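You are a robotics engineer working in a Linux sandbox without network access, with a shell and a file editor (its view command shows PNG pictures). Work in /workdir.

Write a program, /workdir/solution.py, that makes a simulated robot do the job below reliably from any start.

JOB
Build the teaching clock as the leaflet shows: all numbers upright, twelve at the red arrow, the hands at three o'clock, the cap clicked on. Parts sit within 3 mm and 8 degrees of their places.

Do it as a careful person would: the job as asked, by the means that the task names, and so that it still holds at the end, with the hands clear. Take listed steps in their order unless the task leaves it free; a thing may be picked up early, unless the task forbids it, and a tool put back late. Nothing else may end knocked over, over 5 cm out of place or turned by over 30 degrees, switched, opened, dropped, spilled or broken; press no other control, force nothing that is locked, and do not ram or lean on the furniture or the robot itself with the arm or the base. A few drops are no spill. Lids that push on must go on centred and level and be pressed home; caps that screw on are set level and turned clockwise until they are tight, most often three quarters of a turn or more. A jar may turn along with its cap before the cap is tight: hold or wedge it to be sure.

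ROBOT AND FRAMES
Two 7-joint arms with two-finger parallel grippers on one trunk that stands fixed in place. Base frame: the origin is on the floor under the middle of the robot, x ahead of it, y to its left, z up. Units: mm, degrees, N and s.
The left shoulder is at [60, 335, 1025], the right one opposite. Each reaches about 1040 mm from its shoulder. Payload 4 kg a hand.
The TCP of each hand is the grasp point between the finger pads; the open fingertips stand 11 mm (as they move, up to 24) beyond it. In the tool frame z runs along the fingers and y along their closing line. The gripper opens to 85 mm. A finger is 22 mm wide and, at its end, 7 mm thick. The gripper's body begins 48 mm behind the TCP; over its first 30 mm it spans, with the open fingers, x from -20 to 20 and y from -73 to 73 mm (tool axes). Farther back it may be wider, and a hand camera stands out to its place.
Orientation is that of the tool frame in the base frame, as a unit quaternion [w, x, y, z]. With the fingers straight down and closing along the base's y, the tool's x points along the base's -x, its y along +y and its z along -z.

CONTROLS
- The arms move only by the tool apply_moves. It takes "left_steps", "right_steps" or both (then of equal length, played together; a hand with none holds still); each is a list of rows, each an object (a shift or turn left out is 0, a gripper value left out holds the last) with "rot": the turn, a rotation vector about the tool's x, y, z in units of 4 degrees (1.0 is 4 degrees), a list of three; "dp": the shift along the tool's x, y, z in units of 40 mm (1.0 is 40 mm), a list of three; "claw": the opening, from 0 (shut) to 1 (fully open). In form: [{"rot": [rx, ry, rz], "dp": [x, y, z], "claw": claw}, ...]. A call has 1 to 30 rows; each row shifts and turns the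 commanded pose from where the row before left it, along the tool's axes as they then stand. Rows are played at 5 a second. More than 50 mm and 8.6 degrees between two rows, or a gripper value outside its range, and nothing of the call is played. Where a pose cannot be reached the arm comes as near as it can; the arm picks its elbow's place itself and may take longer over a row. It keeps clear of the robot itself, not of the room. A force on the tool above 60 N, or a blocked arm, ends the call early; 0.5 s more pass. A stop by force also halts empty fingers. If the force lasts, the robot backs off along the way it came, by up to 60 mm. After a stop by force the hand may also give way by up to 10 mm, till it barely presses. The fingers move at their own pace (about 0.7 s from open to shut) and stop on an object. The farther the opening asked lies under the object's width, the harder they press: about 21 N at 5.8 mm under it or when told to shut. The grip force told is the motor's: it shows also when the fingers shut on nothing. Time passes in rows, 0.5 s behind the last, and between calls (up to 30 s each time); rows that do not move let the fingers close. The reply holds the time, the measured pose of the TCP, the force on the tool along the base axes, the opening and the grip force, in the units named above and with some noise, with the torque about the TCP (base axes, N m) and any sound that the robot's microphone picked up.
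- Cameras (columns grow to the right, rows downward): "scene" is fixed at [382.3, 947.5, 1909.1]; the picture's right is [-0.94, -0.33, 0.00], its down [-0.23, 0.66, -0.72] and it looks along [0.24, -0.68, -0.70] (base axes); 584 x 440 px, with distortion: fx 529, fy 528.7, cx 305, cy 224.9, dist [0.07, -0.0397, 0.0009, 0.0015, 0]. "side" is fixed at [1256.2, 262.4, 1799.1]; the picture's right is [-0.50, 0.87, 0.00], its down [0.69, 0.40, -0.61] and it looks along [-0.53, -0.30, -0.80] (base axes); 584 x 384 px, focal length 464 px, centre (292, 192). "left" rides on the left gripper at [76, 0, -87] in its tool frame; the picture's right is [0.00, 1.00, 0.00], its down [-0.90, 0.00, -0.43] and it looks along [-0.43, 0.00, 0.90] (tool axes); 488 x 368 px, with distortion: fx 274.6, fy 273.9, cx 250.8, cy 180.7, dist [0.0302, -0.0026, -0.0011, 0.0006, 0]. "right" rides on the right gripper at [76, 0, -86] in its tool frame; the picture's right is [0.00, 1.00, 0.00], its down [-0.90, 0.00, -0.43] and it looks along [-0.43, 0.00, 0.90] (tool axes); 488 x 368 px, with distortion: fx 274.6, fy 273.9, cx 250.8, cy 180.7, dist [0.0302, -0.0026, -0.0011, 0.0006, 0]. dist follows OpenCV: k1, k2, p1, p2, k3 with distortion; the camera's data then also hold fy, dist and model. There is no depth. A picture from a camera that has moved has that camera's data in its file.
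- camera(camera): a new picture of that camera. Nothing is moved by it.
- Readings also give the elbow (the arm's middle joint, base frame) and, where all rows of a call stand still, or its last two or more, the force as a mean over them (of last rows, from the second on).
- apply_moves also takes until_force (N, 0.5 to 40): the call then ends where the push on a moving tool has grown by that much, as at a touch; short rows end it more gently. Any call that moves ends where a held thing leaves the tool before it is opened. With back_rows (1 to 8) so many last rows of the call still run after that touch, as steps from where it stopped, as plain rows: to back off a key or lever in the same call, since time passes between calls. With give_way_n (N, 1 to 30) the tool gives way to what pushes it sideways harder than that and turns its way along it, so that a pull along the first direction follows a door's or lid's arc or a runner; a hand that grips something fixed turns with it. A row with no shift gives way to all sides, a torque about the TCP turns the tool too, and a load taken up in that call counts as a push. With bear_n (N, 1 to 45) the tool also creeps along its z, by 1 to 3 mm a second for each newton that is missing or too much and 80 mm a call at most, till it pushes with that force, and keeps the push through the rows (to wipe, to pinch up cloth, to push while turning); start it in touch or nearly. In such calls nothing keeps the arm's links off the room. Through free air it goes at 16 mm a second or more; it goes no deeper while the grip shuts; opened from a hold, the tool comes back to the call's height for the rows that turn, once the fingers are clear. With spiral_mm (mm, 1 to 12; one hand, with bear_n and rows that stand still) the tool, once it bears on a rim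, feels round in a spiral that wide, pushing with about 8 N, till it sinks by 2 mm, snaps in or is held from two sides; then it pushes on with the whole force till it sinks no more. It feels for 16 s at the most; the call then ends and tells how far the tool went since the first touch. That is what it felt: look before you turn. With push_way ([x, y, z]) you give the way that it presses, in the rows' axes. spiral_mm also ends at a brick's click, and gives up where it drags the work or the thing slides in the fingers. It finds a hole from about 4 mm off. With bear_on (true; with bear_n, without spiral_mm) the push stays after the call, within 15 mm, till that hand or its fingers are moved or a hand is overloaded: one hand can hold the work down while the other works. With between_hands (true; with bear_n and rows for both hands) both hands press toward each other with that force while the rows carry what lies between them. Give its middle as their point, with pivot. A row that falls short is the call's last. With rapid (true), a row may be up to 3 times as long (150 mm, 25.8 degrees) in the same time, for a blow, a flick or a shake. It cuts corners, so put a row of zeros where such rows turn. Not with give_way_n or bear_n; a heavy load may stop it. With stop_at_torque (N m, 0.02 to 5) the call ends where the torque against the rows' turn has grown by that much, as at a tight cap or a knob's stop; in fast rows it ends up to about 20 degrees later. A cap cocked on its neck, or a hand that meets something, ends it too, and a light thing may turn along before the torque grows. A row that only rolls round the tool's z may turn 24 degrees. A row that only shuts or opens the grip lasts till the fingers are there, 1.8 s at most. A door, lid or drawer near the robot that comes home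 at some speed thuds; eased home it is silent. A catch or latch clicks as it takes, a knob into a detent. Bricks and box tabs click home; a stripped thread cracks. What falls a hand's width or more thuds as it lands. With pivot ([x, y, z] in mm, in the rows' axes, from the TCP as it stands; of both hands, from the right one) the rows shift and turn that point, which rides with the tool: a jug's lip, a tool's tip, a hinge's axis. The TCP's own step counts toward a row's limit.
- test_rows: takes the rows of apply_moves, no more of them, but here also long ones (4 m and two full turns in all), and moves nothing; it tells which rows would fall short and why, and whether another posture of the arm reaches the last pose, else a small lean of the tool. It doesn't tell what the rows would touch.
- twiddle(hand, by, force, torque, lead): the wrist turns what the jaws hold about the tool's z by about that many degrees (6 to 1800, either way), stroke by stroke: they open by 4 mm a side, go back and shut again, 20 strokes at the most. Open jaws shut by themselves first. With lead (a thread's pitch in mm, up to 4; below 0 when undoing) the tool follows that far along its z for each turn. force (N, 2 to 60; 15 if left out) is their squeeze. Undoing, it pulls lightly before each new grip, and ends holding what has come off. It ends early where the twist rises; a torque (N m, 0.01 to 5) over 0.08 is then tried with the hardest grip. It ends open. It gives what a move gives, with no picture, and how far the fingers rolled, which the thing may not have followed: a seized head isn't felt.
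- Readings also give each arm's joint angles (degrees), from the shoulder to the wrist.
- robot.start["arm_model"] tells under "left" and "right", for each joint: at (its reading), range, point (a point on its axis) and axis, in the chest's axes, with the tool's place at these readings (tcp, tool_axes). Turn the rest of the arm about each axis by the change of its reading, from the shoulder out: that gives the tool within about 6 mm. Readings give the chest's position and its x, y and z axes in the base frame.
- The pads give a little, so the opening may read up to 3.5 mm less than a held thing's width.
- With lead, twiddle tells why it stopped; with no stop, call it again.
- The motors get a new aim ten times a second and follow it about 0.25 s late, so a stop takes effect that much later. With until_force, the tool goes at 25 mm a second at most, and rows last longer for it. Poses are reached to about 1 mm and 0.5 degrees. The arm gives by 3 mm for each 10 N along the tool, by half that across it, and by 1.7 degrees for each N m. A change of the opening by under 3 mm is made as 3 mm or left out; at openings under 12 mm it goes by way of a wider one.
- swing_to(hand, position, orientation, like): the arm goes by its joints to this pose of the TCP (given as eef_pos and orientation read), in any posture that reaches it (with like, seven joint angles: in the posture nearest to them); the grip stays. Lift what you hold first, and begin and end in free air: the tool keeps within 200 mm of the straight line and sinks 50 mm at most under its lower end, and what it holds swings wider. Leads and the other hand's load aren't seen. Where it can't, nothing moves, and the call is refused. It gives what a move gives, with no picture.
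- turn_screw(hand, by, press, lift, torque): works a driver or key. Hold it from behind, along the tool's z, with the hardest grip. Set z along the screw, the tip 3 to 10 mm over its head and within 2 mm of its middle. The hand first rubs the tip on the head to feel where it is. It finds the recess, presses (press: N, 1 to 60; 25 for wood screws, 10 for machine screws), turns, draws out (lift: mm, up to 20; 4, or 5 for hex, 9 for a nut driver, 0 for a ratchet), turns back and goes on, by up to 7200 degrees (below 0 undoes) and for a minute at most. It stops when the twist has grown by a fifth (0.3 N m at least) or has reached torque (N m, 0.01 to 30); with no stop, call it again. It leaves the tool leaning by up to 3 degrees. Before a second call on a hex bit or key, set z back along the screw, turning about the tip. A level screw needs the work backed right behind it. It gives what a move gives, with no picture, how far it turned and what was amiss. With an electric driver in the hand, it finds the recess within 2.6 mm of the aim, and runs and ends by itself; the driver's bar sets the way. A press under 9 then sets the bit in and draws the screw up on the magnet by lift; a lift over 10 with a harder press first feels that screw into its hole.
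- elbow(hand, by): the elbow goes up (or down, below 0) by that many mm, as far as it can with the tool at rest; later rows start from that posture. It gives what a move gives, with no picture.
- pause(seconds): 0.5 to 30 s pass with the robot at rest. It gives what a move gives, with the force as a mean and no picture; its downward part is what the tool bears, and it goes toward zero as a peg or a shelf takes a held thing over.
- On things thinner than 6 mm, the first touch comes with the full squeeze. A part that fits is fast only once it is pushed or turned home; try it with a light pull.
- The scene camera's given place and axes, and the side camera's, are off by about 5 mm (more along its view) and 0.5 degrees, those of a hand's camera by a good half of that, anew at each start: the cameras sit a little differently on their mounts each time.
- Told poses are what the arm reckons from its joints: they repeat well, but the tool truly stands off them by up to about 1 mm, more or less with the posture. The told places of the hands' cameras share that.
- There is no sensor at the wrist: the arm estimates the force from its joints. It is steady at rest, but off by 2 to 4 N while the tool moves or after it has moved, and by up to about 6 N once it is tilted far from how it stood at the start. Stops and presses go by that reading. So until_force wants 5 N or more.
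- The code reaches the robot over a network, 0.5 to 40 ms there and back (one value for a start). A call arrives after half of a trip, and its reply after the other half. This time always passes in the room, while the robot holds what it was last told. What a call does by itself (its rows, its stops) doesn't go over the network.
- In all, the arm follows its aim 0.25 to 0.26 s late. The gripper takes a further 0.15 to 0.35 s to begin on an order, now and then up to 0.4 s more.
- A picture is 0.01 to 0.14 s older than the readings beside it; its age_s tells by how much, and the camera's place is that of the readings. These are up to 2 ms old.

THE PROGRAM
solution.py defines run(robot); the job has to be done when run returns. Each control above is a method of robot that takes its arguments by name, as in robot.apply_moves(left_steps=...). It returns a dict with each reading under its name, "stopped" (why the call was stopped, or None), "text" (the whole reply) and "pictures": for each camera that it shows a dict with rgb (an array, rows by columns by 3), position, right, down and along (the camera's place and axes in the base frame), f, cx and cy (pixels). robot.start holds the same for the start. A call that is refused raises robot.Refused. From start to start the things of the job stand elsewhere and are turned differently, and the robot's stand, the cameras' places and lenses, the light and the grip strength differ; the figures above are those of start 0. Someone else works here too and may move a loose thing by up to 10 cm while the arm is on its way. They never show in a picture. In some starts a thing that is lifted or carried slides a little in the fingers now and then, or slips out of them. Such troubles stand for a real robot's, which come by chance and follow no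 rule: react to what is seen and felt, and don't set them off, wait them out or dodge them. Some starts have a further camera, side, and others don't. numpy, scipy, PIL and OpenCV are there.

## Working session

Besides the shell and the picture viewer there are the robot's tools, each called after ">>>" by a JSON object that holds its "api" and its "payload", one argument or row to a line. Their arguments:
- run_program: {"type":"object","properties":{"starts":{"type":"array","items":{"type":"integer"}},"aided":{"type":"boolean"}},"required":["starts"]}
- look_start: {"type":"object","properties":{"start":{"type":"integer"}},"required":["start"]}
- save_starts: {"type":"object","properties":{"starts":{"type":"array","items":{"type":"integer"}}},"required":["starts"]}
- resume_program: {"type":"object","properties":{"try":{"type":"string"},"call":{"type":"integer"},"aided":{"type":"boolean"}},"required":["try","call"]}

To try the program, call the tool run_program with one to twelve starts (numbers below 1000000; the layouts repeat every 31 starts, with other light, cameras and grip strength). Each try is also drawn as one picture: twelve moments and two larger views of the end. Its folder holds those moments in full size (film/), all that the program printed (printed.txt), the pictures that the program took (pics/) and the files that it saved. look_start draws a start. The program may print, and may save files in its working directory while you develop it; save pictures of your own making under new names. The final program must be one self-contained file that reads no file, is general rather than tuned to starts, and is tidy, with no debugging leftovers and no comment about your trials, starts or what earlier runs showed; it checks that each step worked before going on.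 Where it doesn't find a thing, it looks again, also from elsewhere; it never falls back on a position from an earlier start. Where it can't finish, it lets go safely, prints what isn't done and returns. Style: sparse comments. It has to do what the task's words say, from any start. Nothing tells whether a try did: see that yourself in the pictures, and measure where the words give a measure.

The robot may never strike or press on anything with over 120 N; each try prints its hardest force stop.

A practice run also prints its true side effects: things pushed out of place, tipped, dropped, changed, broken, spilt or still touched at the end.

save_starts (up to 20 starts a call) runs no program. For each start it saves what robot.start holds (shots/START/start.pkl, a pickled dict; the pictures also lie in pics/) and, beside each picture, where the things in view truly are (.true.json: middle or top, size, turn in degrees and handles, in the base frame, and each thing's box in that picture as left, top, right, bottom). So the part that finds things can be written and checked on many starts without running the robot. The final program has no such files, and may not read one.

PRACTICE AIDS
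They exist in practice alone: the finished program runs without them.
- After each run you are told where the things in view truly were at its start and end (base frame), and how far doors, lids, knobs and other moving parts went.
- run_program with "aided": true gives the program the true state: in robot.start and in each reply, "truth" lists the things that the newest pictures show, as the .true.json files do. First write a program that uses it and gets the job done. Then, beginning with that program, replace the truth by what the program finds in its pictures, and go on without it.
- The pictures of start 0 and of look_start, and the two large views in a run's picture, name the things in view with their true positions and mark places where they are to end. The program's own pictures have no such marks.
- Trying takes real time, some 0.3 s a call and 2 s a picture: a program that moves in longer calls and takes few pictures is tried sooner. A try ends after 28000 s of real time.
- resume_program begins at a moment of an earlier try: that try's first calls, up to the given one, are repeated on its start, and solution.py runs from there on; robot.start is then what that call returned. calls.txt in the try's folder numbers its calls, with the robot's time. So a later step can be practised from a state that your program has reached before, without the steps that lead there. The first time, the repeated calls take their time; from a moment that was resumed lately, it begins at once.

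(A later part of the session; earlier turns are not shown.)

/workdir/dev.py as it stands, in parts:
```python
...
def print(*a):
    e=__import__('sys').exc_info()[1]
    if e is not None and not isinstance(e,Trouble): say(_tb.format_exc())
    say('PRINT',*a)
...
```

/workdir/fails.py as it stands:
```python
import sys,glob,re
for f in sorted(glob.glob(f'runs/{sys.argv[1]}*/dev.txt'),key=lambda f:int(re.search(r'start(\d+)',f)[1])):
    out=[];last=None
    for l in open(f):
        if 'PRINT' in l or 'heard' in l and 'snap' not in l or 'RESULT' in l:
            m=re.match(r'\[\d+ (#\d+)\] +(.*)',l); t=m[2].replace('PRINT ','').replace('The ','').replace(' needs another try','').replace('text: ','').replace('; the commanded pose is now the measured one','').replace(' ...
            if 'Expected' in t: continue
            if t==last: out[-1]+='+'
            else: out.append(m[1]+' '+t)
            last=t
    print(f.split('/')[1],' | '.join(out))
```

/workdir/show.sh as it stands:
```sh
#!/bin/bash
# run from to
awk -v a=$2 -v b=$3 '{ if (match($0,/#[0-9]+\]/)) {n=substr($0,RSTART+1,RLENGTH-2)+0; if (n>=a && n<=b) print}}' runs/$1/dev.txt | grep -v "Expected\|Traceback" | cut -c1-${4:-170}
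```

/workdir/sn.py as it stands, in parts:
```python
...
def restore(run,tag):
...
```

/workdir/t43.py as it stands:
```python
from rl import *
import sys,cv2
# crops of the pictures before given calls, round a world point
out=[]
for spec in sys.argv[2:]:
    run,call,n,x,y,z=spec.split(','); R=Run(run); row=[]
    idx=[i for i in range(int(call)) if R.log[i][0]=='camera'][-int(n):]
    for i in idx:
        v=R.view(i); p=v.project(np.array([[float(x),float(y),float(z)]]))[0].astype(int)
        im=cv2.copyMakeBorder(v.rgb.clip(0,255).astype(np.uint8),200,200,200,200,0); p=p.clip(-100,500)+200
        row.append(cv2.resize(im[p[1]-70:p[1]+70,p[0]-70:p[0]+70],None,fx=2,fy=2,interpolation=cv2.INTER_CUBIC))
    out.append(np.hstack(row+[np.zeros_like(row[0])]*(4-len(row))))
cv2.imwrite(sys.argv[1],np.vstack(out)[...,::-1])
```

>>> {"api": "run_program", "payload": {
  "starts": [125,126,127,128,129,130,131,132,133,134,135,136]
}}

```text
start 125: the program ran to its end; ended at 1282 s after 879 calls; force stops 0; side effects: none; picture: runs/024_start125/film.png
truly, at the start (base frame, mm): teaching clock face middle [632.0, 158.0, 878.0], turned -90.0 degrees; number seven block middle [688.0, 524.0, 872.0], turned 162.0 degrees; number two block middle [646.0, 346.0, 872.0], turned -6.0 degrees; number twelve block middle [780.0, 458.0, 863.0], turned -62.0 degrees; number nine block middle [491.0, 516.0, 863.0], turned -61.0 degrees; number four block middle [665.0, 459.0, 872.0], turned -140.0 degrees; number five block middle [521.0, 318.0, 872.0], turned 32.0 degrees; number one block middle [574.0, -28.0, 872.0], turned -83.0 degrees; number ten block middle [568.0, -119.0, 872.0], turned 143.0 degrees; number six block middle [558.0, -257.0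, 872.0], turned 77.0 degrees; number eleven block middle [631.0, -36.0, 872.0], turned 66.0 degrees; number three block middle [707.0, -24.0, 872.0], turned 49.0 degrees; number eight block middle [736.0, -250.0, 872.0], turned 93.0 degrees; hour hand middle [702.0, 371.0, 865.0], turned 20.0 degrees; minute hand middle [753.0, -122.0, 865.0], turned -162.0 degrees; axle cap middle [735.0, -205.0, 867.0], turned 95.0 degrees
truly, at the end (base frame, mm): teaching clock face middle [632.0, 158.0, 878.0], turned -90.0 degrees; number seven block middle [550.0, 204.0, 874.0], turned -90.0 degrees; number two block middle [679.0, 77.0, 874.0], turned -90.0 degrees; number twelve block middle [726.0, 158.0, 874.0], turned -90.0 degrees; number nine block middle [631.0, 252.0, 874.0], turned -90.0 degrees; number four block middle [585.0, 76.0, 874.0], turned -90.0 degrees; number five block middle [550.0, 110.0, 874.0], turned -89.0 degrees; number one block middle [713.0, 112.0, 874.0], turned -90.0 degrees; number ten block middle [679.0, 239.0, 874.0], turned -89.0 degrees; number six block middle [537.0, 157.0, 874.0], turned -90.0 degrees; number eleven block middle [713.0, 206.0, 874.0], turned -89.0 degrees; number three block middle [633.0, 64.0, 874.0], turned -90.0 degrees; number eight block middle [584.0, 239.0, 874.0], turned -90.0 degrees; hour hand middle [632.0, 146.0, 877.0], turned 180.0 degrees; minute hand middle [655.0, 158.0, 889.0], turned -89.0 degrees; axle cap middle [632.0, 158.0, 904.0], turned -172.0 degrees
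missing [] capped True retries 7

start 126: the program ran to its end; ended at 867 s after 656 calls; force stops 0; side effects: none; picture: runs/024_start126/film.png
truly, at the start (base frame, mm): teaching clock face middle [635.0, 0.0, 878.0], turned -90.0 degrees; number seven block middle [727.0, 434.0, 867.0], turned 27.0 degrees; number two block middle [497.0, 300.0, 860.0], turned -38.0 degrees; number twelve block middle [543.0, 252.0, 872.0], turned -67.0 degrees; number nine block middle [522.0, 163.0, 872.0], turned -146.0 degrees; number four block middle [733.0, 374.0, 872.0], turned -36.0 degrees; number five block middle [639.0, 406.0, 872.0], turned -1.0 degrees; number one block middle [515.0, -219.0, 872.0], turned 2.0 degrees; number ten block middle [514.0, -324.0, 872.0], turned -118.0 degrees; number six block middle [573.0, -293.0, 872.0], turned 107.0 degrees; number eleven block middle [558.0, -434.0, 860.0], turned 66.0 degrees; number three block middle [656.0, -276.0, 872.0], turned -139.0 degrees; number eight block middle [686.0, -400.0, 872.0], turned -170.0 degrees; hour hand middle [701.0, 203.0, 865.0], turned 96.0 degrees; minute hand middle [731.0, -185.0, 868.0], turned 52.0 degrees; axle cap middle [740.0, -291.0, 867.0], turned -51.0 degrees
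truly, at the end (base frame, mm): teaching clock face middle [635.0, 0.0, 878.0], turned -90.0 degrees; number seven block middle [554.0, 47.0, 874.0], turned -90.0 degrees; number two block middle [682.0, -81.0, 874.0], turned -90.0 degrees; number twelve block middle [729.0, 0.0, 874.0], turned -90.0 degrees; number nine block middle [635.0, 95.0, 874.0], turned -90.0 degrees; number four block middle [588.0, -81.0, 874.0], turned -90.0 degrees; number five block middle [553.0, -47.0, 874.0], turned -90.0 degrees; number one block middle [716.0, -46.0, 874.0], turned -90.0 degrees; number ten block middle [682.0, 82.0, 874.0], turned -90.0 degrees; number six block middle [541.0, 1.0, 874.0], turned -90.0 degrees; number eleven block middle [717.0, 47.0, 874.0], turned -90.0 degrees; number three block middle [635.0, -94.0, 874.0], turned -90.0 degrees; number eight block middle [588.0, 82.0, 874.0], turned -90.0 degrees; hour hand middle [634.0, -11.0, 877.0], turned 179.0 degrees; minute hand middle [658.0, 1.0, 889.0], turned -87.0 degrees; axle cap middle [635.0, 0.0, 904.0], turned -43.0 degrees
missing [] capped True retries 3

start 127: the program ran to its end; ended at 1948 s after 1339 calls; force stops 0; side effects: none; picture: runs/024_start127/film.png
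truly, at the start (base frame, mm): teaching clock face middle [635.0, 150.0, 878.0], turned -90.0 degrees; number seven block middle [565.0, 502.0, 872.0], turned 167.0 degrees; number two block middle [525.0, 581.0, 860.0], turned 70.0 degrees; number twelve block middle [682.0, 414.0, 872.0], turned 41.0 degrees; number nine block middle [546.0, 368.0, 872.0], turned -160.0 degrees; number four block middle [761.0, 355.0, 864.0], turned 86.0 degrees; number five block middle [519.0, 313.0, 872.0], turned 165.0 degrees; number one block middle [513.0, -13.0, 872.0], turned -125.0 degrees; number ten block middle [565.0, -131.0, 872.0], turned -4.0 degrees; number six block middle [691.0, -142.0, 872.0], turned 113.0 degrees; number eleven block middle [575.0, -63.0, 872.0], turned -90.0 degrees; number three block middle [679.0, -251.0, 872.0], turned -1.0 degrees; number eight block middle [536.0, -220.0, 872.0], turned -32.0 degrees; hour hand middle [711.0, 515.0, 865.0], turned -177.0 degrees; minute hand middle [691.0, -52.0, 865.0], turned 25.0 degrees; axle cap middle [698.0, -192.0, 867.0], turned 84.0 degrees
truly, at the end (base frame, mm): teaching clock face middle [634.0, 150.0, 878.0], turned -90.0 degrees; number seven block middle [552.0, 196.0, 874.0], turned -90.0 degrees; number two block middle [681.0, 68.0, 874.0], turned -89.0 degrees; number twelve block middle [728.0, 150.0, 874.0], turned -90.0 degrees; number nine block middle [633.0, 243.0, 874.0], turned -90.0 degrees; number four block middle [587.0, 68.0, 874.0], turned -88.0 degrees; number five block middle [552.0, 103.0, 874.0], turned -89.0 degrees; number one block middle [716.0, 103.0, 874.0], turned -89.0 degrees; number ten block middle [681.0, 231.0, 874.0], turned -90.0 degrees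; number six block middle [539.0, 149.0, 874.0], turned -90.0 degrees; number eleven block middle [715.0, 197.0, 874.0], turned -90.0 degrees; number three block middle [634.0, 56.0, 874.0], turned -90.0 degrees; number eight block middle [587.0, 231.0, 874.0], turned -90.0 degrees; hour hand middle [634.0, 138.0, 877.0], turned -178.0 degrees; minute hand middle [564.0, 86.0, 884.0], turned -56.0 degrees; axle cap middle [699.0, -192.0, 867.0], turned 84.0 degrees
missing ['minute hand', 'cap'] capped False retries 49

start 128: the program ran to its end; ended at 1052 s after 714 calls; force stops 0; side effects: none; picture: runs/024_start128/film.png
truly, at the start (base frame, mm): teaching clock face middle [635.0, 0.0, 878.0], turned -90.0 degrees; number seven block middle [504.0, 277.0, 864.0], turned -45.0 degrees; number two block middle [667.0, 398.0, 872.0], turned 39.0 degrees; number twelve block middle [609.0, 245.0, 872.0], turned 43.0 degrees; number nine block middle [711.0, 283.0, 872.0], turned 175.0 degrees; number four block middle [542.0, 348.0, 872.0], turned -62.0 degrees; number five block middle [720.0, 174.0, 860.0], turned 162.0 degrees; number one block middle [546.0, -416.0, 872.0], turned 156.0 degrees; number ten block middle [531.0, -294.0, 872.0], turned 112.0 degrees; number six block middle [491.0, -205.0, 863.0], turned -125.0 degrees; number eleven block middle [612.0, -191.0, 872.0], turned 107.0 degrees; number three block middle [578.0, -358.0, 872.0], turned 26.0 degrees; number eight block middle [746.0, -384.0, 872.0], turned 73.0 degrees; hour hand middle [754.0, 406.0, 865.0], turned -153.0 degrees; minute hand middle [720.0, -176.0, 865.0], turned 60.0 degrees; axle cap middle [693.0, -325.0, 867.0], turned 124.0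 degrees
truly, at the end (base frame, mm): teaching clock face middle [635.0, 0.0, 878.0], turned -90.0 degrees; number seven block middle [553.0, 47.0, 874.0], turned -90.0 degrees; number two block middle [682.0, -81.0, 874.0], turned -89.0 degrees; number twelve block middle [729.0, 1.0, 874.0], turned -90.0 degrees; number nine block middle [634.0, 94.0, 874.0], turned -90.0 degrees; number four block middle [588.0, -81.0, 874.0], turned -90.0 degrees; number five block middle [554.0, -47.0, 874.0], turned -90.0 degrees; number one block middle [717.0, -47.0, 874.0], turned -90.0 degrees; number ten block middle [682.0, 81.0, 874.0], turned -90.0 degrees; number six block middle [541.0, 0.0, 874.0], turned -90.0 degrees; number eleven block middle [716.0, 48.0, 874.0], turned -89.0 degrees; number three block middle [636.0, -94.0, 874.0], turned -90.0 degrees; number eight block middle [588.0, 82.0, 874.0], turned -90.0 degrees; hour hand middle [636.0, -11.0, 877.0], turned -180.0 degrees; minute hand middle [658.0, 1.0, 889.0], turned -89.0 degrees; axle cap middle [635.0, 0.0, 904.0], turned 148.0 degrees
missing [] capped True retries 4

start 129: the program ran to its end; ended at 1377 s after 960 calls; force stops 0; side effects: none; picture: runs/024_start129/film.png
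truly, at the start (base frame, mm): teaching clock face middle [619.0, 111.0, 878.0], turned -92.0 degrees; number seven block middle [782.0, 491.0, 864.0], turned 102.0 degrees; number two block middle [575.0, 532.0, 868.0], turned 33.0 degrees; number twelve block middle [610.0, 438.0, 872.0], turned -84.0 degrees; number nine block middle [492.0, 360.0, 863.0], turned -108.0 degrees; number four block middle [732.0, 291.0, 872.0], turned 103.0 degrees; number five block middle [686.0, 477.0, 872.0], turned 72.0 degrees; number one block middle [540.0, -142.0, 872.0], turned -61.0 degrees; number ten block middle [640.0, -96.0, 872.0], turned -76.0 degrees; number six block middle [593.0, -273.0, 872.0], turned 117.0 degrees; number eleven block middle [681.0, -24.0, 860.0], turned 54.0 degrees; number three block middle [607.0, -206.0, 872.0], turned -109.0 degrees; number eight block middle [513.0, -285.0, 868.0], turned -88.0 degrees; hour hand middle [720.0, 385.0, 865.0], turned -145.0 degrees; minute hand middle [732.0, -167.0, 865.0], turned -19.0 degrees; axle cap middle [696.0, -329.0, 860.0], turned 11.0 degrees
truly, at the end (base frame, mm): teaching clock face middle [619.0, 111.0, 878.0], turned -92.0 degrees; number seven block middle [540.0, 162.0, 874.0], turned -92.0 degrees; number two block middle [662.0, 28.0, 874.0], turned -93.0 degrees; number twelve block middle [714.0, 107.0, 874.0], turned -92.0 degrees; number nine block middle [623.0, 205.0, 874.0], turned -92.0 degrees; number four block middle [569.0, 32.0, 874.0], turned -92.0 degrees; number five block middle [536.0, 68.0, 874.0], turned -92.0 degrees; number one block middle [698.0, 61.0, 874.0], turned -92.0 degrees; number ten block middle [669.0, 191.0, 874.0], turned -93.0 degrees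; number six block middle [525.0, 115.0, 874.0], turned -92.0 degrees; number eleven block middle [702.0, 155.0, 874.0], turned -92.0 degrees; number three block middle [615.0, 17.0, 874.0], turned -92.0 degrees; number eight block middle [575.0, 195.0, 874.0], turned -92.0 degrees; hour hand middle [619.0, 100.0, 877.0], turned 177.0 degrees; minute hand middle [642.0, 110.0, 889.0], turned -92.0 degrees; axle cap middle [619.0, 111.0, 904.0], turned -101.0 degrees
missing [] capped True retries 7

start 130: the program ran to its end; ended at 1202 s after 818 calls; force stops 0; side effects: none; picture: runs/024_start130/film.png
truly, at the start (base frame, mm): teaching clock face middle [626.0, 151.0, 878.0], turned -94.0 degrees; number seven block middle [509.0, 551.0, 868.0], turned -33.0 degrees; number two block middle [775.0, 417.0, 860.0], turned -71.0 degrees; number twelve block middle [740.0, 353.0, 872.0], turned 103.0 degrees; number nine block middle [620.0, 351.0, 872.0], turned 91.0 degrees; number four block middle [706.0, 423.0, 872.0], turned 174.0 degrees; number five block middle [627.0, 580.0, 869.0], turned -13.0 degrees; number one block middle [606.0, -292.0, 864.0], turned -166.0 degrees; number ten block middle [544.0, -168.0, 872.0], turned -86.0 degrees; number six block middle [632.0, -120.0, 872.0], turned 152.0 degrees; number eleven block middle [576.0, -38.0, 872.0], turned 62.0 degrees; number three block middle [663.0, -29.0, 872.0], turned -177.0 degrees; number eight block middle [699.0, -259.0, 872.0], turned 48.0 degrees; hour hand middle [599.0, 459.0, 865.0], turned 133.0 degrees; minute hand middle [735.0, -93.0, 865.0], turned -174.0 degrees; axle cap middle [734.0, -175.0, 867.0], turned 1.0 degrees
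truly, at the end (base frame, mm): teaching clock face middle [622.0, 152.0, 878.0], turned -96.0 degrees; number seven block middle [546.0, 208.0, 874.0], turned -96.0 degrees; number two block middle [660.0, 66.0, 874.0], turned -96.0 degrees; number twelve block middle [715.0, 141.0, 874.0], turned -96.0 degrees; number nine block middle [632.0, 245.0, 874.0], turned -96.0 degrees; number four block middle [566.0, 76.0, 874.0], turned -96.0 degrees; number five block middle [536.0, 114.0, 874.0], turned -96.0 degrees; number one block middle [698.0, 96.0, 874.0], turned -96.0 degrees; number ten block middle [677.0, 228.0, 874.0], turned -96.0 degrees; number six block middle [529.0, 162.0, 874.0], turned -97.0 degrees; number eleven block middle [708.0, 189.0, 874.0], turned -96.0 degrees; number three block middle [612.0, 59.0, 874.0], turned -96.0 degrees; number eight block middle [583.0, 238.0, 874.0], turned -96.0 degrees; hour hand middle [621.0, 141.0, 877.0], turned 175.0 degrees; minute hand middle [645.0, 149.0, 889.0], turned -96.0 degrees; axle cap middle [622.0, 152.0, 904.0], turned -156.0 degrees
missing [] capped True retries 3

start 131: the program ran to its end; ended at 1441 s after 968 calls; force stops 0; side effects: none; picture: runs/024_start131/film.png
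truly, at the start (base frame, mm): teaching clock face middle [635.0, 0.0, 878.0], turned -90.0 degrees; number seven block middle [489.0, 354.0, 864.0], turned -98.0 degrees; number two block middle [567.0, 356.0, 872.0], turned 41.0 degrees; number twelve block middle [492.0, 174.0, 863.0], turned -80.0 degrees; number nine block middle [683.0, 417.0, 872.0], turned 111.0 degrees; number four block middle [634.0, 347.0, 872.0], turned -137.0 degrees; number five block middle [723.0, 449.0, 860.0], turned -61.0 degrees; number one block middle [534.0, -174.0, 872.0], turned -72.0 degrees; number ten block middle [530.0, -227.0, 872.0], turned 11.0 degrees; number six block middle [725.0, -182.0, 872.0], turned 19.0 degrees; number eleven block middle [659.0, -169.0, 872.0], turned 5.0 degrees; number three block middle [614.0, -318.0, 872.0], turned -18.0 degrees; number eight block middle [489.0, -359.0, 860.0], turned -105.0 degrees; hour hand middle [671.0, 198.0, 865.0], turned 46.0 degrees; minute hand middle [701.0, -278.0, 865.0], turned -27.0 degrees; axle cap middle [745.0, -389.0, 867.0], turned -177.0 degrees
truly, at the end (base frame, mm): teaching clock face middle [635.0, 0.0, 878.0], turned -90.0 degrees; number seven block middle [553.0, 47.0, 874.0], turned -91.0 degrees; number two block middle [681.0, -82.0, 874.0], turned -90.0 degrees; number twelve block middle [729.0, 1.0, 874.0], turned -90.0 degrees; number nine block middle [634.0, 95.0, 874.0], turned -90.0 degrees; number four block middle [588.0, -82.0, 874.0], turned -90.0 degrees; number five block middle [554.0, -47.0, 874.0], turned -90.0 degrees; number one block middle [716.0, -46.0, 874.0], turned -90.0 degrees; number ten block middle [682.0, 82.0, 874.0], turned -90.0 degrees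; number six block middle [540.0, 1.0, 874.0], turned -90.0 degrees; number eleven block middle [717.0, 47.0, 874.0], turned -90.0 degrees; number three block middle [634.0, -94.0, 874.0], turned -90.0 degrees; number eight block middle [587.0, 81.0, 874.0], turned -90.0 degrees; hour hand middle [635.0, -12.0, 877.0], turned -180.0 degrees; minute hand middle [657.0, 0.0, 889.0], turned -90.0 degrees; axle cap middle [635.0, 0.0, 904.0], turned 33.0 degrees
missing [] capped True retries 10

start 132: the program ran to its end; ended at 1869 s after 1208 calls; force stops 0; side effects: none; picture: runs/024_start132/film.png
truly, at the start (base frame, mm): teaching clock face middle [614.0, 92.0, 878.0], turned -91.0 degrees; number seven block middle [505.0, 386.0, 867.0], turned -126.0 degrees; number two block middle [568.0, 434.0, 872.0], turned 103.0 degrees; number twelve block middle [527.0, 297.0, 872.0], turned 165.0 degrees; number nine block middle [537.0, 510.0, 872.0], turned 126.0 degrees; number four block middle [697.0, 551.0, 864.0], turned -11.0 degrees; number five block middle [731.0, 364.0, 872.0], turned 3.0 degrees; number one block middle [597.0, -88.0, 872.0], turned -10.0 degrees; number ten block middle [551.0, -283.0, 872.0], turned 146.0 degrees; number six block middle [640.0, -286.0, 872.0], turned 117.0 degrees; number eleven block middle [721.0, -278.0, 872.0], turned -24.0 degrees; number three block middle [688.0, -223.0, 872.0], turned -42.0 degrees; number eight block middle [633.0, -225.0, 872.0], turned 115.0 degrees; hour hand middle [671.0, 323.0, 865.0], turned 122.0 degrees; minute hand middle [695.0, -95.0, 865.0], turned -69.0 degrees; axle cap middle [736.0, -339.0, 860.0], turned 13.0 degrees
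truly, at the end (base frame, mm): teaching clock face middle [644.0, 88.0, 878.0], turned -89.0 degrees; number seven block middle [562.0, 134.0, 874.0], turned -90.0 degrees; number two block middle [691.0, 7.0, 874.0], turned -89.0 degrees; number twelve block middle [738.0, 88.0, 874.0], turned -89.0 degrees; number nine block middle [643.0, 182.0, 874.0], turned -88.0 degrees; number four block middle [598.0, 6.0, 874.0], turned -89.0 degrees; number five block middle [562.0, 40.0, 874.0], turned -89.0 degrees; number one block middle [725.0, 41.0, 874.0], turned -90.0 degrees; number ten block middle [691.0, 170.0, 874.0], turned -90.0 degrees; number six block middle [550.0, 87.0, 874.0], turned -90.0 degrees; number eleven block middle [725.0, 135.0, 874.0], turned -89.0 degrees; number three block middle [644.0, -6.0, 874.0], turned -89.0 degrees; number eight block middle [596.0, 168.0, 874.0], turned -90.0 degrees; hour hand middle [667.0, 175.0, 877.0], turned 170.0 degrees; minute hand middle [695.0, -95.0, 865.0], turned -69.0 degrees; axle cap middle [736.0, -339.0, 860.0], turned 13.0 degrees
missing ['hour hand', 'minute hand', 'cap'] capped False retries 49

start 133: the program ran to its end; ended at 1112 s after 785 calls; force stops 0; side effects: none; picture: runs/024_start133/film.png
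truly, at the start (base frame, mm): teaching clock face middle [627.0, 49.0, 878.0], turned -1.0 degrees; number seven block middle [535.0, 481.0, 867.0], turned 156.0 degrees; number two block middle [616.0, 294.0, 872.0], turned 45.0 degrees; number twelve block middle [726.0, 287.0, 872.0], turned 30.0 degrees; number nine block middle [652.0, 388.0, 872.0], turned -42.0 degrees; number four block middle [674.0, 334.0, 872.0], turned 170.0 degrees; number five block middle [534.0, 258.0, 869.0], turned 88.0 degrees; number one block middle [502.0, -211.0, 867.0], turned 17.0 degrees; number ten block middle [638.0, -232.0, 872.0], turned 47.0 degrees; number six block middle [503.0, -275.0, 868.0], turned -134.0 degrees; number eleven block middle [550.0, -135.0, 872.0], turned 144.0 degrees; number three block middle [654.0, -321.0, 872.0], turned -14.0 degrees; number eight block middle [595.0, -311.0, 872.0], turned -161.0 degrees; hour hand middle [656.0, 468.0, 865.0], turned -176.0 degrees; minute hand middle [707.0, -188.0, 865.0], turned 21.0 degrees; axle cap middle [779.0, -298.0, 858.0], turned 88.0 degrees
truly, at the end (base frame, mm): teaching clock face middle [627.0, 49.0, 878.0], turned -1.0 degrees; number seven block middle [579.0, -31.0, 874.0], turned -1.0 degrees; number two block middle [709.0, 96.0, 874.0], turned -1.0 degrees; number twelve block middle [628.0, 144.0, 874.0], turned -1.0 degrees; number nine block middle [533.0, 51.0, 874.0], turned -1.0 degrees; number four block middle [707.0, 1.0, 874.0], turned -1.0 degrees; number five block middle [673.0, -32.0, 874.0], turned -1.0 degrees; number one block middle [675.0, 130.0, 874.0], turned -1.0 degrees; number ten block middle [546.0, 97.0, 874.0], turned -1.0 degrees; number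 six block middle [625.0, -45.0, 874.0], turned 0.0 degrees; number eleven block middle [581.0, 132.0, 874.0], turned -1.0 degrees; number three block middle [721.0, 49.0, 874.0], turned -1.0 degrees; number eight block middle [545.0, 3.0, 874.0], turned -1.0 degrees; hour hand middle [638.0, 49.0, 877.0], turned -91.0 degrees; minute hand middle [627.0, 73.0, 889.0], turned 1.0 degrees; axle cap middle [627.0, 49.0, 904.0], turned -151.0 degrees
missing [] capped True retries 9

start 134: the program ran to its end; ended at 883 s after 613 calls; force stops 0; side effects: none; picture: runs/024_start134/film.png
truly, at the start (base frame, mm): teaching clock face middle [630.0, 52.0, 878.0], turned -92.0 degrees; number seven block middle [563.0, 450.0, 872.0], turned 113.0 degrees; number two block middle [674.0, 462.0, 872.0], turned -75.0 degrees; number twelve block middle [540.0, 225.0, 872.0], turned -152.0 degrees; number nine block middle [757.0, 483.0, 863.0], turned -108.0 degrees; number four block middle [730.0, 422.0, 872.0], turned -48.0 degrees; number five block middle [514.0, 420.0, 872.0], turned 161.0 degrees; number one block middle [530.0, -133.0, 872.0], turned -70.0 degrees; number ten block middle [646.0, -191.0, 872.0], turned -94.0 degrees; number six block middle [740.0, -309.0, 872.0], turned -179.0 degrees; number eleven block middle [574.0, -83.0, 866.0], turned -165.0 degrees; number three block middle [604.0, -253.0, 872.0], turned -115.0 degrees; number eight block middle [692.0, -332.0, 872.0], turned -38.0 degrees; hour hand middle [745.0, 330.0, 861.0], turned -162.0 degrees; minute hand middle [735.0, -146.0, 865.0], turned -94.0 degrees; axle cap middle [680.0, -274.0, 867.0], turned 89.0 degrees
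truly, at the end (base frame, mm): teaching clock face middle [630.0, 52.0, 878.0], turned -92.0 degrees; number seven block middle [550.0, 101.0, 874.0], turned -92.0 degrees; number two block middle [674.0, -31.0, 874.0], turned -92.0 degrees; number twelve block middle [724.0, 48.0, 874.0], turned -92.0 degrees; number nine block middle [633.0, 146.0, 874.0], turned -91.0 degrees; number four block middle [581.0, -28.0, 874.0], turned -92.0 degrees; number five block middle [547.0, 7.0, 874.0], turned -92.0 degrees; number one block middle [710.0, 2.0, 874.0], turned -92.0 degrees; number ten block middle [680.0, 132.0, 874.0], turned -91.0 degrees; number six block middle [536.0, 55.0, 874.0], turned -92.0 degrees; number eleven block middle [712.0, 96.0, 874.0], turned -92.0 degrees; number three block middle [627.0, -42.0, 874.0], turned -92.0 degrees; number eight block middle [585.0, 135.0, 874.0], turned -92.0 degrees; hour hand middle [630.0, 40.0, 877.0], turned 177.0 degrees; minute hand middle [653.0, 50.0, 889.0], turned -92.0 degrees; axle cap middle [630.0, 52.0, 904.0], turned 108.0 degrees
missing [] capped True retries 2

start 135: the program ran to its end; ended at 1373 s after 997 calls; force stops 0; side effects: none; picture: runs/024_start135/film.png
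truly, at the start (base frame, mm): teaching clock face middle [669.0, 55.0, 878.0], turned -90.0 degrees; number seven block middle [601.0, 446.0, 872.0], turned -18.0 degrees; number two block middle [693.0, 193.0, 860.0], turned -110.0 degrees; number twelve block middle [556.0, 409.0, 863.0], turned -29.0 degrees; number nine block middle [694.0, 468.0, 872.0], turned -26.0 degrees; number four block middle [743.0, 271.0, 872.0], turned -7.0 degrees; number five block middle [804.0, 441.0, 872.0], turned -30.0 degrees; number one block middle [760.0, -218.0, 872.0], turned -108.0 degrees; number ten block middle [622.0, -358.0, 872.0], turned -26.0 degrees; number six block middle [573.0, -152.0, 872.0], turned -81.0 degrees; number eleven block middle [725.0, -175.0, 872.0], turned 91.0 degrees; number three block middle [617.0, -134.0, 872.0], turned -82.0 degrees; number eight block middle [723.0, -325.0, 872.0], turned 153.0 degrees; hour hand middle [685.0, 374.0, 865.0], turned -146.0 degrees; minute hand middle [800.0, -132.0, 865.0], turned -40.0 degrees; axle cap middle [737.0, -264.0, 867.0], turned 93.0 degrees
truly, at the end (base frame, mm): teaching clock face middle [669.0, 55.0, 878.0], turned -90.0 degrees; number seven block middle [588.0, 103.0, 874.0], turned -90.0 degrees; number two block middle [716.0, -27.0, 874.0], turned -90.0 degrees; number twelve block middle [764.0, 55.0, 874.0], turned -90.0 degrees; number nine block middle [669.0, 150.0, 874.0], turned -90.0 degrees; number four block middle [622.0, -26.0, 874.0], turned -90.0 degrees; number five block middle [587.0, 8.0, 874.0], turned -90.0 degrees; number one block middle [751.0, 8.0, 874.0], turned -90.0 degrees; number ten block middle [717.0, 137.0, 874.0], turned -90.0 degrees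; number six block middle [575.0, 55.0, 874.0], turned -90.0 degrees; number eleven block middle [751.0, 102.0, 874.0], turned -90.0 degrees; number three block middle [669.0, -38.0, 874.0], turned -90.0 degrees; number eight block middle [622.0, 136.0, 874.0], turned -90.0 degrees; hour hand middle [670.0, 44.0, 877.0], turned 179.0 degrees; minute hand middle [692.0, 55.0, 889.0], turned -90.0 degrees; axle cap middle [669.0, 55.0, 904.0], turned 154.0 degrees
missing [] capped True retries 16

start 136: the program ran to its end; ended at 1169 s after 815 calls; force stops 0; side effects: none; picture: runs/024_start136/film.png
truly, at the start (base frame, mm): teaching clock face middle [626.0, 70.0, 878.0], turned -90.0 degrees; number seven block middle [740.0, 261.0, 872.0], turned 106.0 degrees; number two block middle [495.0, 321.0, 860.0], turned 90.0 degrees; number twelve block middle [545.0, 291.0, 872.0], turned -76.0 degrees; number nine block middle [631.0, 386.0, 872.0], turned -89.0 degrees; number four block middle [505.0, 455.0, 867.0], turned -107.0 degrees; number five block middle [693.0, 312.0, 872.0], turned 57.0 degrees; number one block middle [563.0, -79.0, 864.0], turned -171.0 degrees; number ten block middle [561.0, -269.0, 872.0], turned 95.0 degrees; number six block middle [505.0, -81.0, 863.0], turned -156.0 degrees; number eleven block middle [722.0, -301.0, 872.0], turned 164.0 degrees; number three block middle [518.0, -209.0, 872.0], turned -128.0 degrees; number eight block middle [517.0, -399.0, 860.0], turned -129.0 degrees; hour hand middle [618.0, 453.0, 865.0], turned -43.0 degrees; minute hand middle [752.0, -138.0, 865.0], turned -95.0 degrees; axle cap middle [715.0, -365.0, 867.0], turned -79.0 degrees
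truly, at the end (base frame, mm): teaching clock face middle [625.0, 67.0, 878.0], turned -90.0 degrees; number seven block middle [544.0, 114.0, 874.0], turned -90.0 degrees; number two block middle [673.0, -14.0, 874.0], turned -90.0 degrees; number twelve block middle [719.0, 67.0, 874.0], turned -90.0 degrees; number nine block middle [625.0, 161.0, 874.0], turned -90.0 degrees; number four block middle [578.0, -14.0, 874.0], turned -90.0 degrees; number five block middle [544.0, 20.0, 874.0], turned -90.0 degrees; number one block middle [707.0, 20.0, 874.0], turned -90.0 degrees; number ten block middle [672.0, 148.0, 874.0], turned -90.0 degrees; number six block middle [531.0, 68.0, 874.0], turned -90.0 degrees; number eleven block middle [706.0, 114.0, 874.0], turned -90.0 degrees; number three block middle [625.0, -26.0, 874.0], turned -90.0 degrees; number eight block middle [578.0, 149.0, 874.0], turned -90.0 degrees; hour hand middle [625.0, 56.0, 877.0], turned 178.0 degrees; minute hand middle [649.0, 67.0, 889.0], turned -90.0 degrees; axle cap middle [625.0, 67.0, 904.0], turned -22.0 degrees
missing [] capped True retries 7
```

```bash
cd /workdir; python3 fails.py 024 | cut -c1-900 | sed 's/: injected: the held thing left the tool\.//g'; python3 t43.py tmp/a.png 024_start127,900,4,564,86,884 024_start132,800,4,667,175,877
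```

```text
024_start125 #63 b1: stopped in row 8 (left hand): the held thing left the tool. | #348 b9: stopped in row 13 (left hand): the held thing left the tool. | #611 hour hand++ | #748 minute hand | #801 cap | #879 RESULT missing [] capped True retries 7
024_start126 #452 hour hand | #531 minute hand+ | #656 RESULT missing [] capped True retries 3
024_start127 #510 hour hand | #530 minute hand+ | #594 minute hand: stopped in row 4 (left hand): the held thing left the tool. | #609 minute hand: the fingers did not get hold of it. | #650 minute hand | #692 minute hand: it is not felt where it was seen.+++++++++++++++++++++++++++++++++++++++++ | #1337 Stopped: the leaflet's next step cannot follow | #1339 RESULT missing ['minute hand', 'cap'] capped False retries 49
024_start128 #422 hour hand | #469 minute hand++ | #714 RESULT missing [] capped True retries 4
024_start129 #90 b2: stopped in row 17 (left hand): the held thing left the tool. | #357 b8: the fingers did not get hold of it. | #502 b10: stopped in row 9 (left hand): the held thing left the tool. | #706 hour hand | #789 cap++ | #960 RESULT missing [] capped True retries 7
024_start130 #572 cap++ | #818 RESULT missing [] capped True retries 3
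024_start131 #87 b2: stopped in row 4 (left hand): the held thing left the tool. | #373 b9: stopped in row 13 (left hand): the held thing left the tool. | #443 b11: stopped in row 5 (right hand): the held thing left the tool. | #593 hour hand+ | #689 hour hand: the fingers did not get hold of it. | #762 cap++ | #944 minute hand is no longer in its place. | #968 RESULT missing [] capped True retries 10
024_start132 #14 left camera is not measured yet: the pictures of the dial do not agree. | #481 hour hand | #539 hour hand: the fingers did not get hold of it.+++++++++++++++++++++++++++ | #973 hour hand: the fingers met something on the way down. | #988 hour hand: the fingers did not get hold of it. | #1001 hour hand: the fingers met something on the way down.+ | #1027 hour hand: the fingers did not get hold of it. | #1040 hour hand: the fingers met something on the way down.+ | #1068 hour hand: the fingers did not get hold of it. | #1081 hour hand: the fingers met something on the way down. | #1096 hour hand: the fingers did not get hold of it.++ | #1139 hour hand: the fingers met something on the way down. | #1151 hour hand: the fingers did not get hold of it. | #1164 hour hand: the fingers met something on the way down.+ | #1192 hour hand: the
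024_start133 #441 minute hand | #487 minute hand: it is not felt where it was seen. | #494 minute hand: it no longer lies where it was seen. | #532 minute hand+ | #597 cap++ | #764 cap: it is not felt where it was seen. | #785 RESULT missing [] capped True retries 9
024_start134 #539 minute hand | #590 cap | #613 RESULT missing [] capped True retries 2
024_start135 #556 minute hand | #607 minute hand: its place is out of reach. | #648 hour hand is no longer in its place. | #658 hour hand: the fingers met something on the way down.+++++++++ | #816 cap++ | #997 RESULT missing [] capped True retries 16
024_start136 #500 hour hand++ | #553 hour hand: the fingers did not get hold of it. | #650 minute hand++ | #815 RESULT missing [] capped True retries 7
```

View /workdir/tmp/a.png

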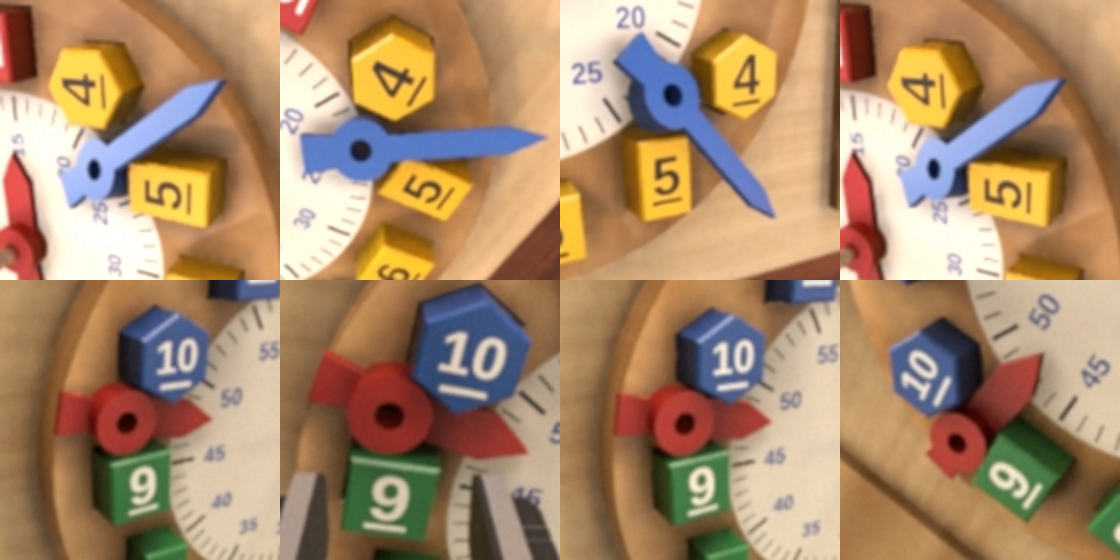

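```bash
cd /workdir; f() { grep -v "seated block\|face True" | cut -c1-150; }; ./show.sh 024_start127 651 710 | f | head -12; echo; ./show.sh 024_start132 482 570 | f | head -16; echo; ./show.sh 024_start135 630 690 | f | head -18;  ./show.sh 024_start135 735 790 | f | tail -12; echo;  ./show.sh 024_start133 442 495 | f | head -12;  ./show.sh 024_start133 745 785 | f | head -22
```

```text
[954 #655] inspect None ('blue', array([593.1, 150.1, 871.4]))
[980 #679] stock minute hand 0.82 [582. 101. 879.] | cap 1.00 [ 700. -192.  863.] | cap 0.89 [781. 277. 858.]
[990 #683] inspect minute hand 0.81 0.81 True 0 [581.6 100.7 880.7] tilt 156 ('blue', array([564.7,  86.9, 883. ]))
[1009 #692] PRINT The minute hand needs another try: it is not felt where it was seen.
[1017 #699] inspect minute hand 0.73 0.73 True 0 [581.5 100.8 881.3] tilt 152 ('blue', array([563.9,  86.7, 884.1]))
[1029 #705] PRINT The minute hand needs another try: it is not felt where it was seen.

[698 #486] inspect None ('red', array([648.5, 151.3, 870.7]))
[722 #510] stock hour hand 0.78 [670. 185. 880.] | minute hand 0.89 [ 673. -103.  863.] | cap 1.25 [ 736. -340.  857.] | cap 0.60 [782. 197. 861.] | c
[732 #514] inspect hour hand 0.77 0.77 True 0 [670.2 185.  877.2] tilt 0 ('red', array([667.8, 173.7, 880.3]))
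[761 #529] inspect hour hand 0.81 0.81 True 0 [670.5 182.8 878.1] tilt 0 ('red', array([671.9, 184.6, 877.2]))
[761 #529] PLAN hour hand left w23 tilt 0 lean 0->0 cost 16.4 tip [ 9.2  3.8 -1.5] FINAL
[770 #531] hover 0.80 [ 1.   1.7  0.  -0.   0.  -0. ]
[779 #539] PRINT The hour hand needs another try: the fingers did not get hold of it.
[785 #544] inspect hour hand 0.77 0.77 True 0 [670.3 182.9 878. ] tilt 0 ('red', array([668.3, 172. , 878.1]))
[785 #544] PLAN hour hand left w23 tilt 0 lean 0->0 cost 18.8 tip [ 9.2  3.8 -1.5] FINAL
[796 #546] hover 0.57 [-0.6  1.5 -0.  -0.  -0.   0. ]
[796 #546] hover2 0.68 [-0.8  1.6  0.  -0.  -0.   0. ]
[803 #552] PRINT The hour hand needs another try: the fingers did not get hold of it.
[810 #557] inspect hour hand 0.71 0.71 True 0 [670.  183.1 878. ] tilt 0 ('red', array([668.1, 172.1, 878. ]))
[810 #557] PLAN hour hand left w23 tilt 0 lean 0->0 cost 21.4 tip [ 9.2  3.8 -1.5] FINAL
[818 #559] hover 0.81 [ 0.9  1.1 -0.  -0.   0.  -0. ]
[826 #567] PRINT The hour hand needs another try: the fingers did not get hold of it.

[899 #635] insert minute hand [-0.   0.3  2.3  0.  -0.5  0.2]
[901 #638] seated minute hand 0.91 [-0.7  0.3  0.2 -0.  -0.   0.1]
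[901 #638] ----- review
[904 #642] seated hour hand 0.60 [-0.2 -0.3  0.  -0.   0.  -5.2]
[904 #642] seated hour hand 0.68 [-0.1  0.1  0.  -0.  -0.  -4.9]
[905 #644] seated hour hand 0.64 [-0.2 -0.   0.1 -0.   0.  -4.3]
[908 #646] seated hour hand 0.59 [ 0.3 -0.3  0.1  0.  -0.  -4.9]
[912 #648] seated hour hand 0.65 [ 0.1 -0.2  0.1 -0.   0.  -6.1]
[912 #648] PRINT The hour hand is no longer in its place.
[912 #648] seated minute hand 0.74 [ 0.6  1.4  0.1 -0.  -0.   0.3]
[912 #648] ===== hour hand (resume call 648)
[915 #650] PLAN hour hand left w16 tilt 0 lean 10->10 cost 0.0 tip [ 0.  29.  -3.6] FINAL
[920 #652] hover 0.53 [-0.6 -1.7 -0.  -0.   0.  -0. ]
[920 #652] hover2 0.58 [-0.5 -1.7  0.  -0.   0.   0. ]
[925 #658] PRINT The hour hand needs another try: the fingers met something on the way down.
[928 #661] PLAN hour hand left w16 tilt 0 lean 10->10 cost 0.0 tip [ 0.  29.  -3.6] FINAL
[930 #663] hover 0.55 [-0.5 -0.5  0.  -0.   0.   0. ]
[930 #663] hover2 0.58 [-0.5 -0.5  0.  -0.   0.   0. ]
[1009 #747] PLAN hour hand left w16 tilt 0 lean 10->10 cost 0.0 tip [ 0.  29.  -3.6] FINAL
[1012 #750] hover 0.55 [-0.5 -0.3  0.  -0.   0.   0. ]
[1012 #750] hover2 0.58 [-0.4 -0.4  0.  -0.   0.   0. ]
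[1018 #757] PRINT The hour hand needs another try: the fingers met something on the way down.
[1022 #761] PLAN hour hand left w16 tilt 0 lean 10->10 cost 0.0 tip [ 0.  29.  -3.6] FINAL
[1024 #763] hover 0.55 [-0.5 -0.7  0.  -0.   0.   0. ]
[1024 #763] hover2 0.59 [-0.4 -0.7  0.  -0.   0.   0. ]
[1040 #780] seated hour hand 0.55 [-0.3 -1.1 -0.   0.   0.  -0.3]
[1040 #780] ----- review
[1044 #785] seated minute hand 0.80 [-0.1  2.2  0.1  0.  -0.   1.8]
[1044 #785] seated hour hand 0.60 [ 0.2 -0.   0.  -0.   0.  -0.5]
[1044 #785] ===== cap (resume call 785)

[607 #446] inspect None ('blue', array([646.5, -15.6, 873.9]))
[631 #470] stock minute hand 0.78 [664. -83. 864.] | cap 0.99 [ 780. -297.  856.]
[652 #479] inspect minute hand 0.70 0.70 True 0 [662.  -80.9 861. ] tilt 147 ('blue', array([659.7, -64.1, 874.9]))
[667 #487] PRINT The minute hand needs another try: it is not felt where it was seen.
[672 #492] inspect minute hand 0.79 0.79 True 0 [663.5 -82.3 863.4] tilt 147 ('blue', array([657.9, -61.9, 872.7]))
[672 #492] PLAN minute hand right w23 tilt 147 lean 7->40 cost 20.8 tip [-2.9 -7.1 -6.4] rest
[680 #494] hover 0.48 [-1.   1.2 -0.  -0.   0.  -0. ]
[680 #494] hover2 0.48 [-0.5 -0.2  0.  -0.  -0.   0.1]
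[680 #494] PRINT The minute hand needs another try: it no longer lies where it was seen.
[1069 #745] held 0.77 [ 0.   0.2  1.  -0.  -0.   0. ] open 19.70
[1070 #747] held 0.76 [-0.1  0.2  0.5 -0.  -0.   0. ] open 19.70
[1070 #747] near face [ 0.   0.2 -1.9  0.   0.   0. ]
[1075 #753] insert cap [-0.5 -0.6  9.2 -0.1  0.1 -0.2]
[1076 #754] bear [-0.2 -0.5  9.1 -0.2 -0.1 -0. ]
[1076 #755]   stop: stopped in row 3 (left hand): it sank and bears again, or is held from two sides; the commanded pose is now the measured one
[1076 #755]   text: the left tool went since the first touch: [1.3, -1.2, -8.5]
[1079 #755] spiral [ 1.4 -1.3  0.7 -0.1 -0.7 -0.2]
[1080 #758] seated cap 0.90 [ 0.6 -0.9 -0.2 -0.   0.   0. ]
[1082 #760] seated cap 0.76 [-0.1 -0.2  0.  -0.  -0.   0. ]
[1088 #764] PRINT The cap needs another try: it is not felt where it was seen.
[1090 #767] seated cap 0.74 [ 0.  -0.2  0.  -0.  -0.   0. ]
[1099 #774] press [626.5  50.  937. ]
[1101 #775] press 15 [626.6  50.1 936.7] [-4.8, 0.8, 14.8] False
[1101 #776]   text: heard: snap
[1102 #776] press 25 [626.5  50.2 935.5] [-6.8, 1.6, 24.2] True
[1104 #777] pressed [626.6  50.  935.7]
[1105 #779] ----- review
[1108 #783] seated hour hand 0.60 [ 0.6  0.2  0.   0.  -0.  -0.2]
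[1108 #783] seated minute hand 0.86 [ 0.5  0.2 -0.   0.  -0.   1.4]
[1108 #783] seated cap 0.66 [ 0.1  0.2 -0.  -0.  -0.  -0. ]
[1112 #785] RESULT missing [] capped True retries 9
```

```bash
cd /workdir; cat t42.py; python3 t42.py 024_start135 left 652 659; python3 t42.py 024_start135 left 764 776;  echo; python3 t42.py 024_start133 left 760 775;  echo; python3 t42.py 024_start132 left 532 539; python3 -c "
from sn import *
print(restore('024_start135','end').face[:3,3])"; grep calib runs/024_start135/dev.txt
```

```text
from rl import *
import sys
R=Run(sys.argv[1]); side=sys.argv[2]
for i in range(int(sys.argv[3]),int(sys.argv[4])):
    n,k,r=R.log[i][:3]
    if isinstance(r,dict) and 'clock' in r:
        print(i+1,n,[ (a,len(b)) for a,b in k.items() if 'steps' in a],r['clock'],np.round(r[side+'_eef_pos']),np.round(r[side+'_joint angles']),np.round(r[side+'_force']),r['stopped'], [l[:130] for l in r['text'].split('\n') if 'short' in l or 'reach' in l])
653 apply_moves [('left_steps', 1)] 920.4 [668.  31. 928.] [ 28.  56.  20.  39. -26.  85.  80.] [ 0. -1. -0.] None []
654 apply_moves [('left_steps', 1)] 921.1 [668.  30. 929.] [ 28.  56.  20.  41. -26.  84.  80.] [ 0. -0. -0.] None []
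655 apply_moves [('left_steps', 1)] 921.8 [668.  30. 929.] [ 28.  56.  20.  41. -26.  84.  80.] [ 0. -0. -0.] None []
656 apply_moves [('left_steps', 1)] 922.6 [668.  31. 929.] [ 28.  56.  19.  40. -26.  84.  80.] [ 0. -1.  0.] None []
657 apply_moves [('left_steps', 1)] 923.3 [668.  31. 928.] [ 28.  56.  19.  40. -26.  84.  80.] [ 0. -1.  0.] None []
658 apply_moves [('left_steps', 8)] 925.4 [668.  31. 896.] [ 28.  57.  18.  44. -26.  79.  82.] [-0.  0.  4.] None []
659 apply_moves [('left_steps', 2)] 926.4 [668.  31. 943.] [ 28.  56.  21.  38. -27.  86.  80.] [-1.  0. -1.] None []
765 pause [] 1025.5 [668.  30. 929.] [ 27.  56.  19.  40. -26.  84.  80.] [ 2.  0. -0.] None []
766 apply_moves [('left_steps', 1)] 1026.2 [667.  30. 929.] [ 28.  56.  19.  41. -25.  84.  80.] [ 1. -0. -1.] None []
767 apply_moves [('left_steps', 1)] 1027.0 [668.  30. 928.] [ 28.  56.  19.  40. -25.  84.  80.] [ 0. -0. -0.] None []
768 pause [] 1028.0 [668.  30. 928.] [ 28.  56.  19.  40. -25.  84.  80.] [ 0. -0. -0.] None []
769 apply_moves [('left_steps', 1)] 1028.7 [668.  30. 928.] [ 28.  56.  19.  40. -25.  84.  80.] [ 0. -0. -0.] None []
770 pause [] 1029.8 [668.  30. 928.] [ 28.  56.  19.  40. -25.  84.  80.] [ 0. -0. -0.] None []
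771 apply_moves [('left_steps', 1)] 1030.5 [667.  30. 930.] [ 28.  56.  19.  40. -26.  84.  80.] [ 0.  0. -0.] None []
772 apply_moves [('left_steps', 8)] 1032.6 [668.  30. 896.] [ 28.  57.  20.  45. -27.  79.  83.] [2. 0. 3.] None []
773 apply_moves [('left_steps', 1)] 1034.0 [667.  30. 896.] [ 28.  57.  20.  45. -27.  79.  83.] [1. 0. 3.] None []
774 pause [] 1035.0 [667.  30. 896.] [ 28.  57.  20.  45. -27.  79.  83.] [1. 0. 3.] None []
775 apply_moves [('left_steps', 2)] 1035.9 [670.  30. 897.] [ 29.  56.  21.  46. -28.  78.  78.] [0. 1. 2.] None []
776 apply_moves [('left_steps', 1)] 1037.1 [670.  30. 896.] [ 29.  56.  21.  46. -28.  78.  78.] [3. 1. 2.] None []

761 apply_moves [('left_steps', 5)] 1083.9 [627.  50. 962.] [ 45.  56.  59.  47. -46.  94.  21.] [-1.  0.  1.] None []
762 apply_moves [('left_steps', 1)] 1084.6 [627.  49. 963.] [ 45.  56.  59.  47. -46.  94.  21.] [-0. -0.  0.] None []
763 apply_moves [('left_steps', 2)] 1085.5 [627.  49. 946.] [ 46.  57.  59.  49. -46.  92.  22.] [0. 0. 1.] None []
764 apply_moves [('left_steps', 7)] 1087.5 [627.  49. 937.] [ 46.  57.  58.  51. -46.  90.  22.] [-1. -0.  5.] None []
765 apply_moves [('left_steps', 1)] 1088.2 [627.  49. 942.] [ 46.  57.  60.  50. -47.  92.  22.] [ 1. -1. -1.] None []
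766 apply_moves [('left_steps', 5)] 1089.7 [ 574.   92. 1020.] [ 62.  32.  69.  95. -58.  62.  23.] [-0.  2.  0.] None []
768 apply_moves [('left_steps', 5)] 1092.1 [627.  50. 963.] [ 44.  56.  58.  47. -45.  94.  21.] [-1.  0.  1.] None []
769 apply_moves [('left_steps', 1)] 1092.9 [627.  50. 963.] [ 45.  56.  58.  47. -45.  94.  21.] [-1. -0.  1.] None []
770 apply_moves [('left_steps', 2)] 1093.8 [626.  49. 946.] [ 46.  57.  60.  50. -46.  92.  22.] [ 0. -0.  1.] None []
771 apply_moves [('left_steps', 1)] 1095.3 [628.  50. 945.] [ 46.  57.  59.  49. -46.  92.  22.] [-1. -0.  1.] None []
772 apply_moves [('left_steps', 1)] 1096.0 [627.  50. 946.] [ 46.  57.  59.  49. -46.  92.  22.] [-0. -0.  0.] None []
773 apply_moves [('left_steps', 7)] 1098.0 [626.  50. 937.] [ 46.  57.  59.  50. -46.  91.  22.] [-1. -0.  2.] stopped in row 7 (left hand): the force on the tool changed by as much as was asked; the commanded pose now lies on the row's line, as far along as the tool got []
774 apply_moves [('left_steps', 3)] 1099.1 [626.  50. 937.] [ 46.  57.  59.  51. -46.  90.  22.] [-2.  0.  5.] None []
775 apply_moves [('left_steps', 5)] 1100.6 [627.  50. 937.] [ 46.  57.  59.  51. -46.  90.  22.] [-5.  1. 15.] None []

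533 apply_moves [('left_steps', 1)] 772.0 [661. 183. 936.] [ 23.  48.  23.  55. -17.  80. -15.] [-3. -0. -1.] None []
534 apply_moves [('left_steps', 1)] 773.1 [662. 182. 935.] [ 23.  49.  23.  54. -17.  80. -15.] [-2. -0. -1.] None []
535 apply_moves [('left_steps', 1)] 773.8 [662. 182. 935.] [ 23.  49.  23.  54. -17.  80. -15.] [-2. -0. -1.] None []
536 apply_moves [('left_steps', 1)] 774.5 [662. 183. 936.] [ 23.  49.  23.  54. -17.  80. -15.] [-2. -0. -2.] None []
537 apply_moves [('left_steps', 8)] 776.6 [661. 183. 900.] [ 23.  50.  22.  58. -18.  75. -15.] [-1. -0. -1.] None []
538 apply_moves [('left_steps', 1)] 777.8 [662. 183. 901.] [ 23.  50.  22.  58. -18.  75. -14.] [-0. -0. -1.] None []
539 apply_moves [('left_steps', 1)] 778.9 [661. 183. 901.] [ 23.  50.  22.  58. -18.  75. -14.] [-2. -0. -2.] None []
[671.   55.9 868.6]
[27 #14] calib left [670.7  56.3 870.8  -0.   -0.  -90.2] [-2.5 -0.8 -1.6  0.   0.  -0. ]
[57 #36] calib right [668.8  55.5 870.6  -0.   -0.  -90.2] [-0.9 -1.8  0.9 -0.1  0.   0.1]
```

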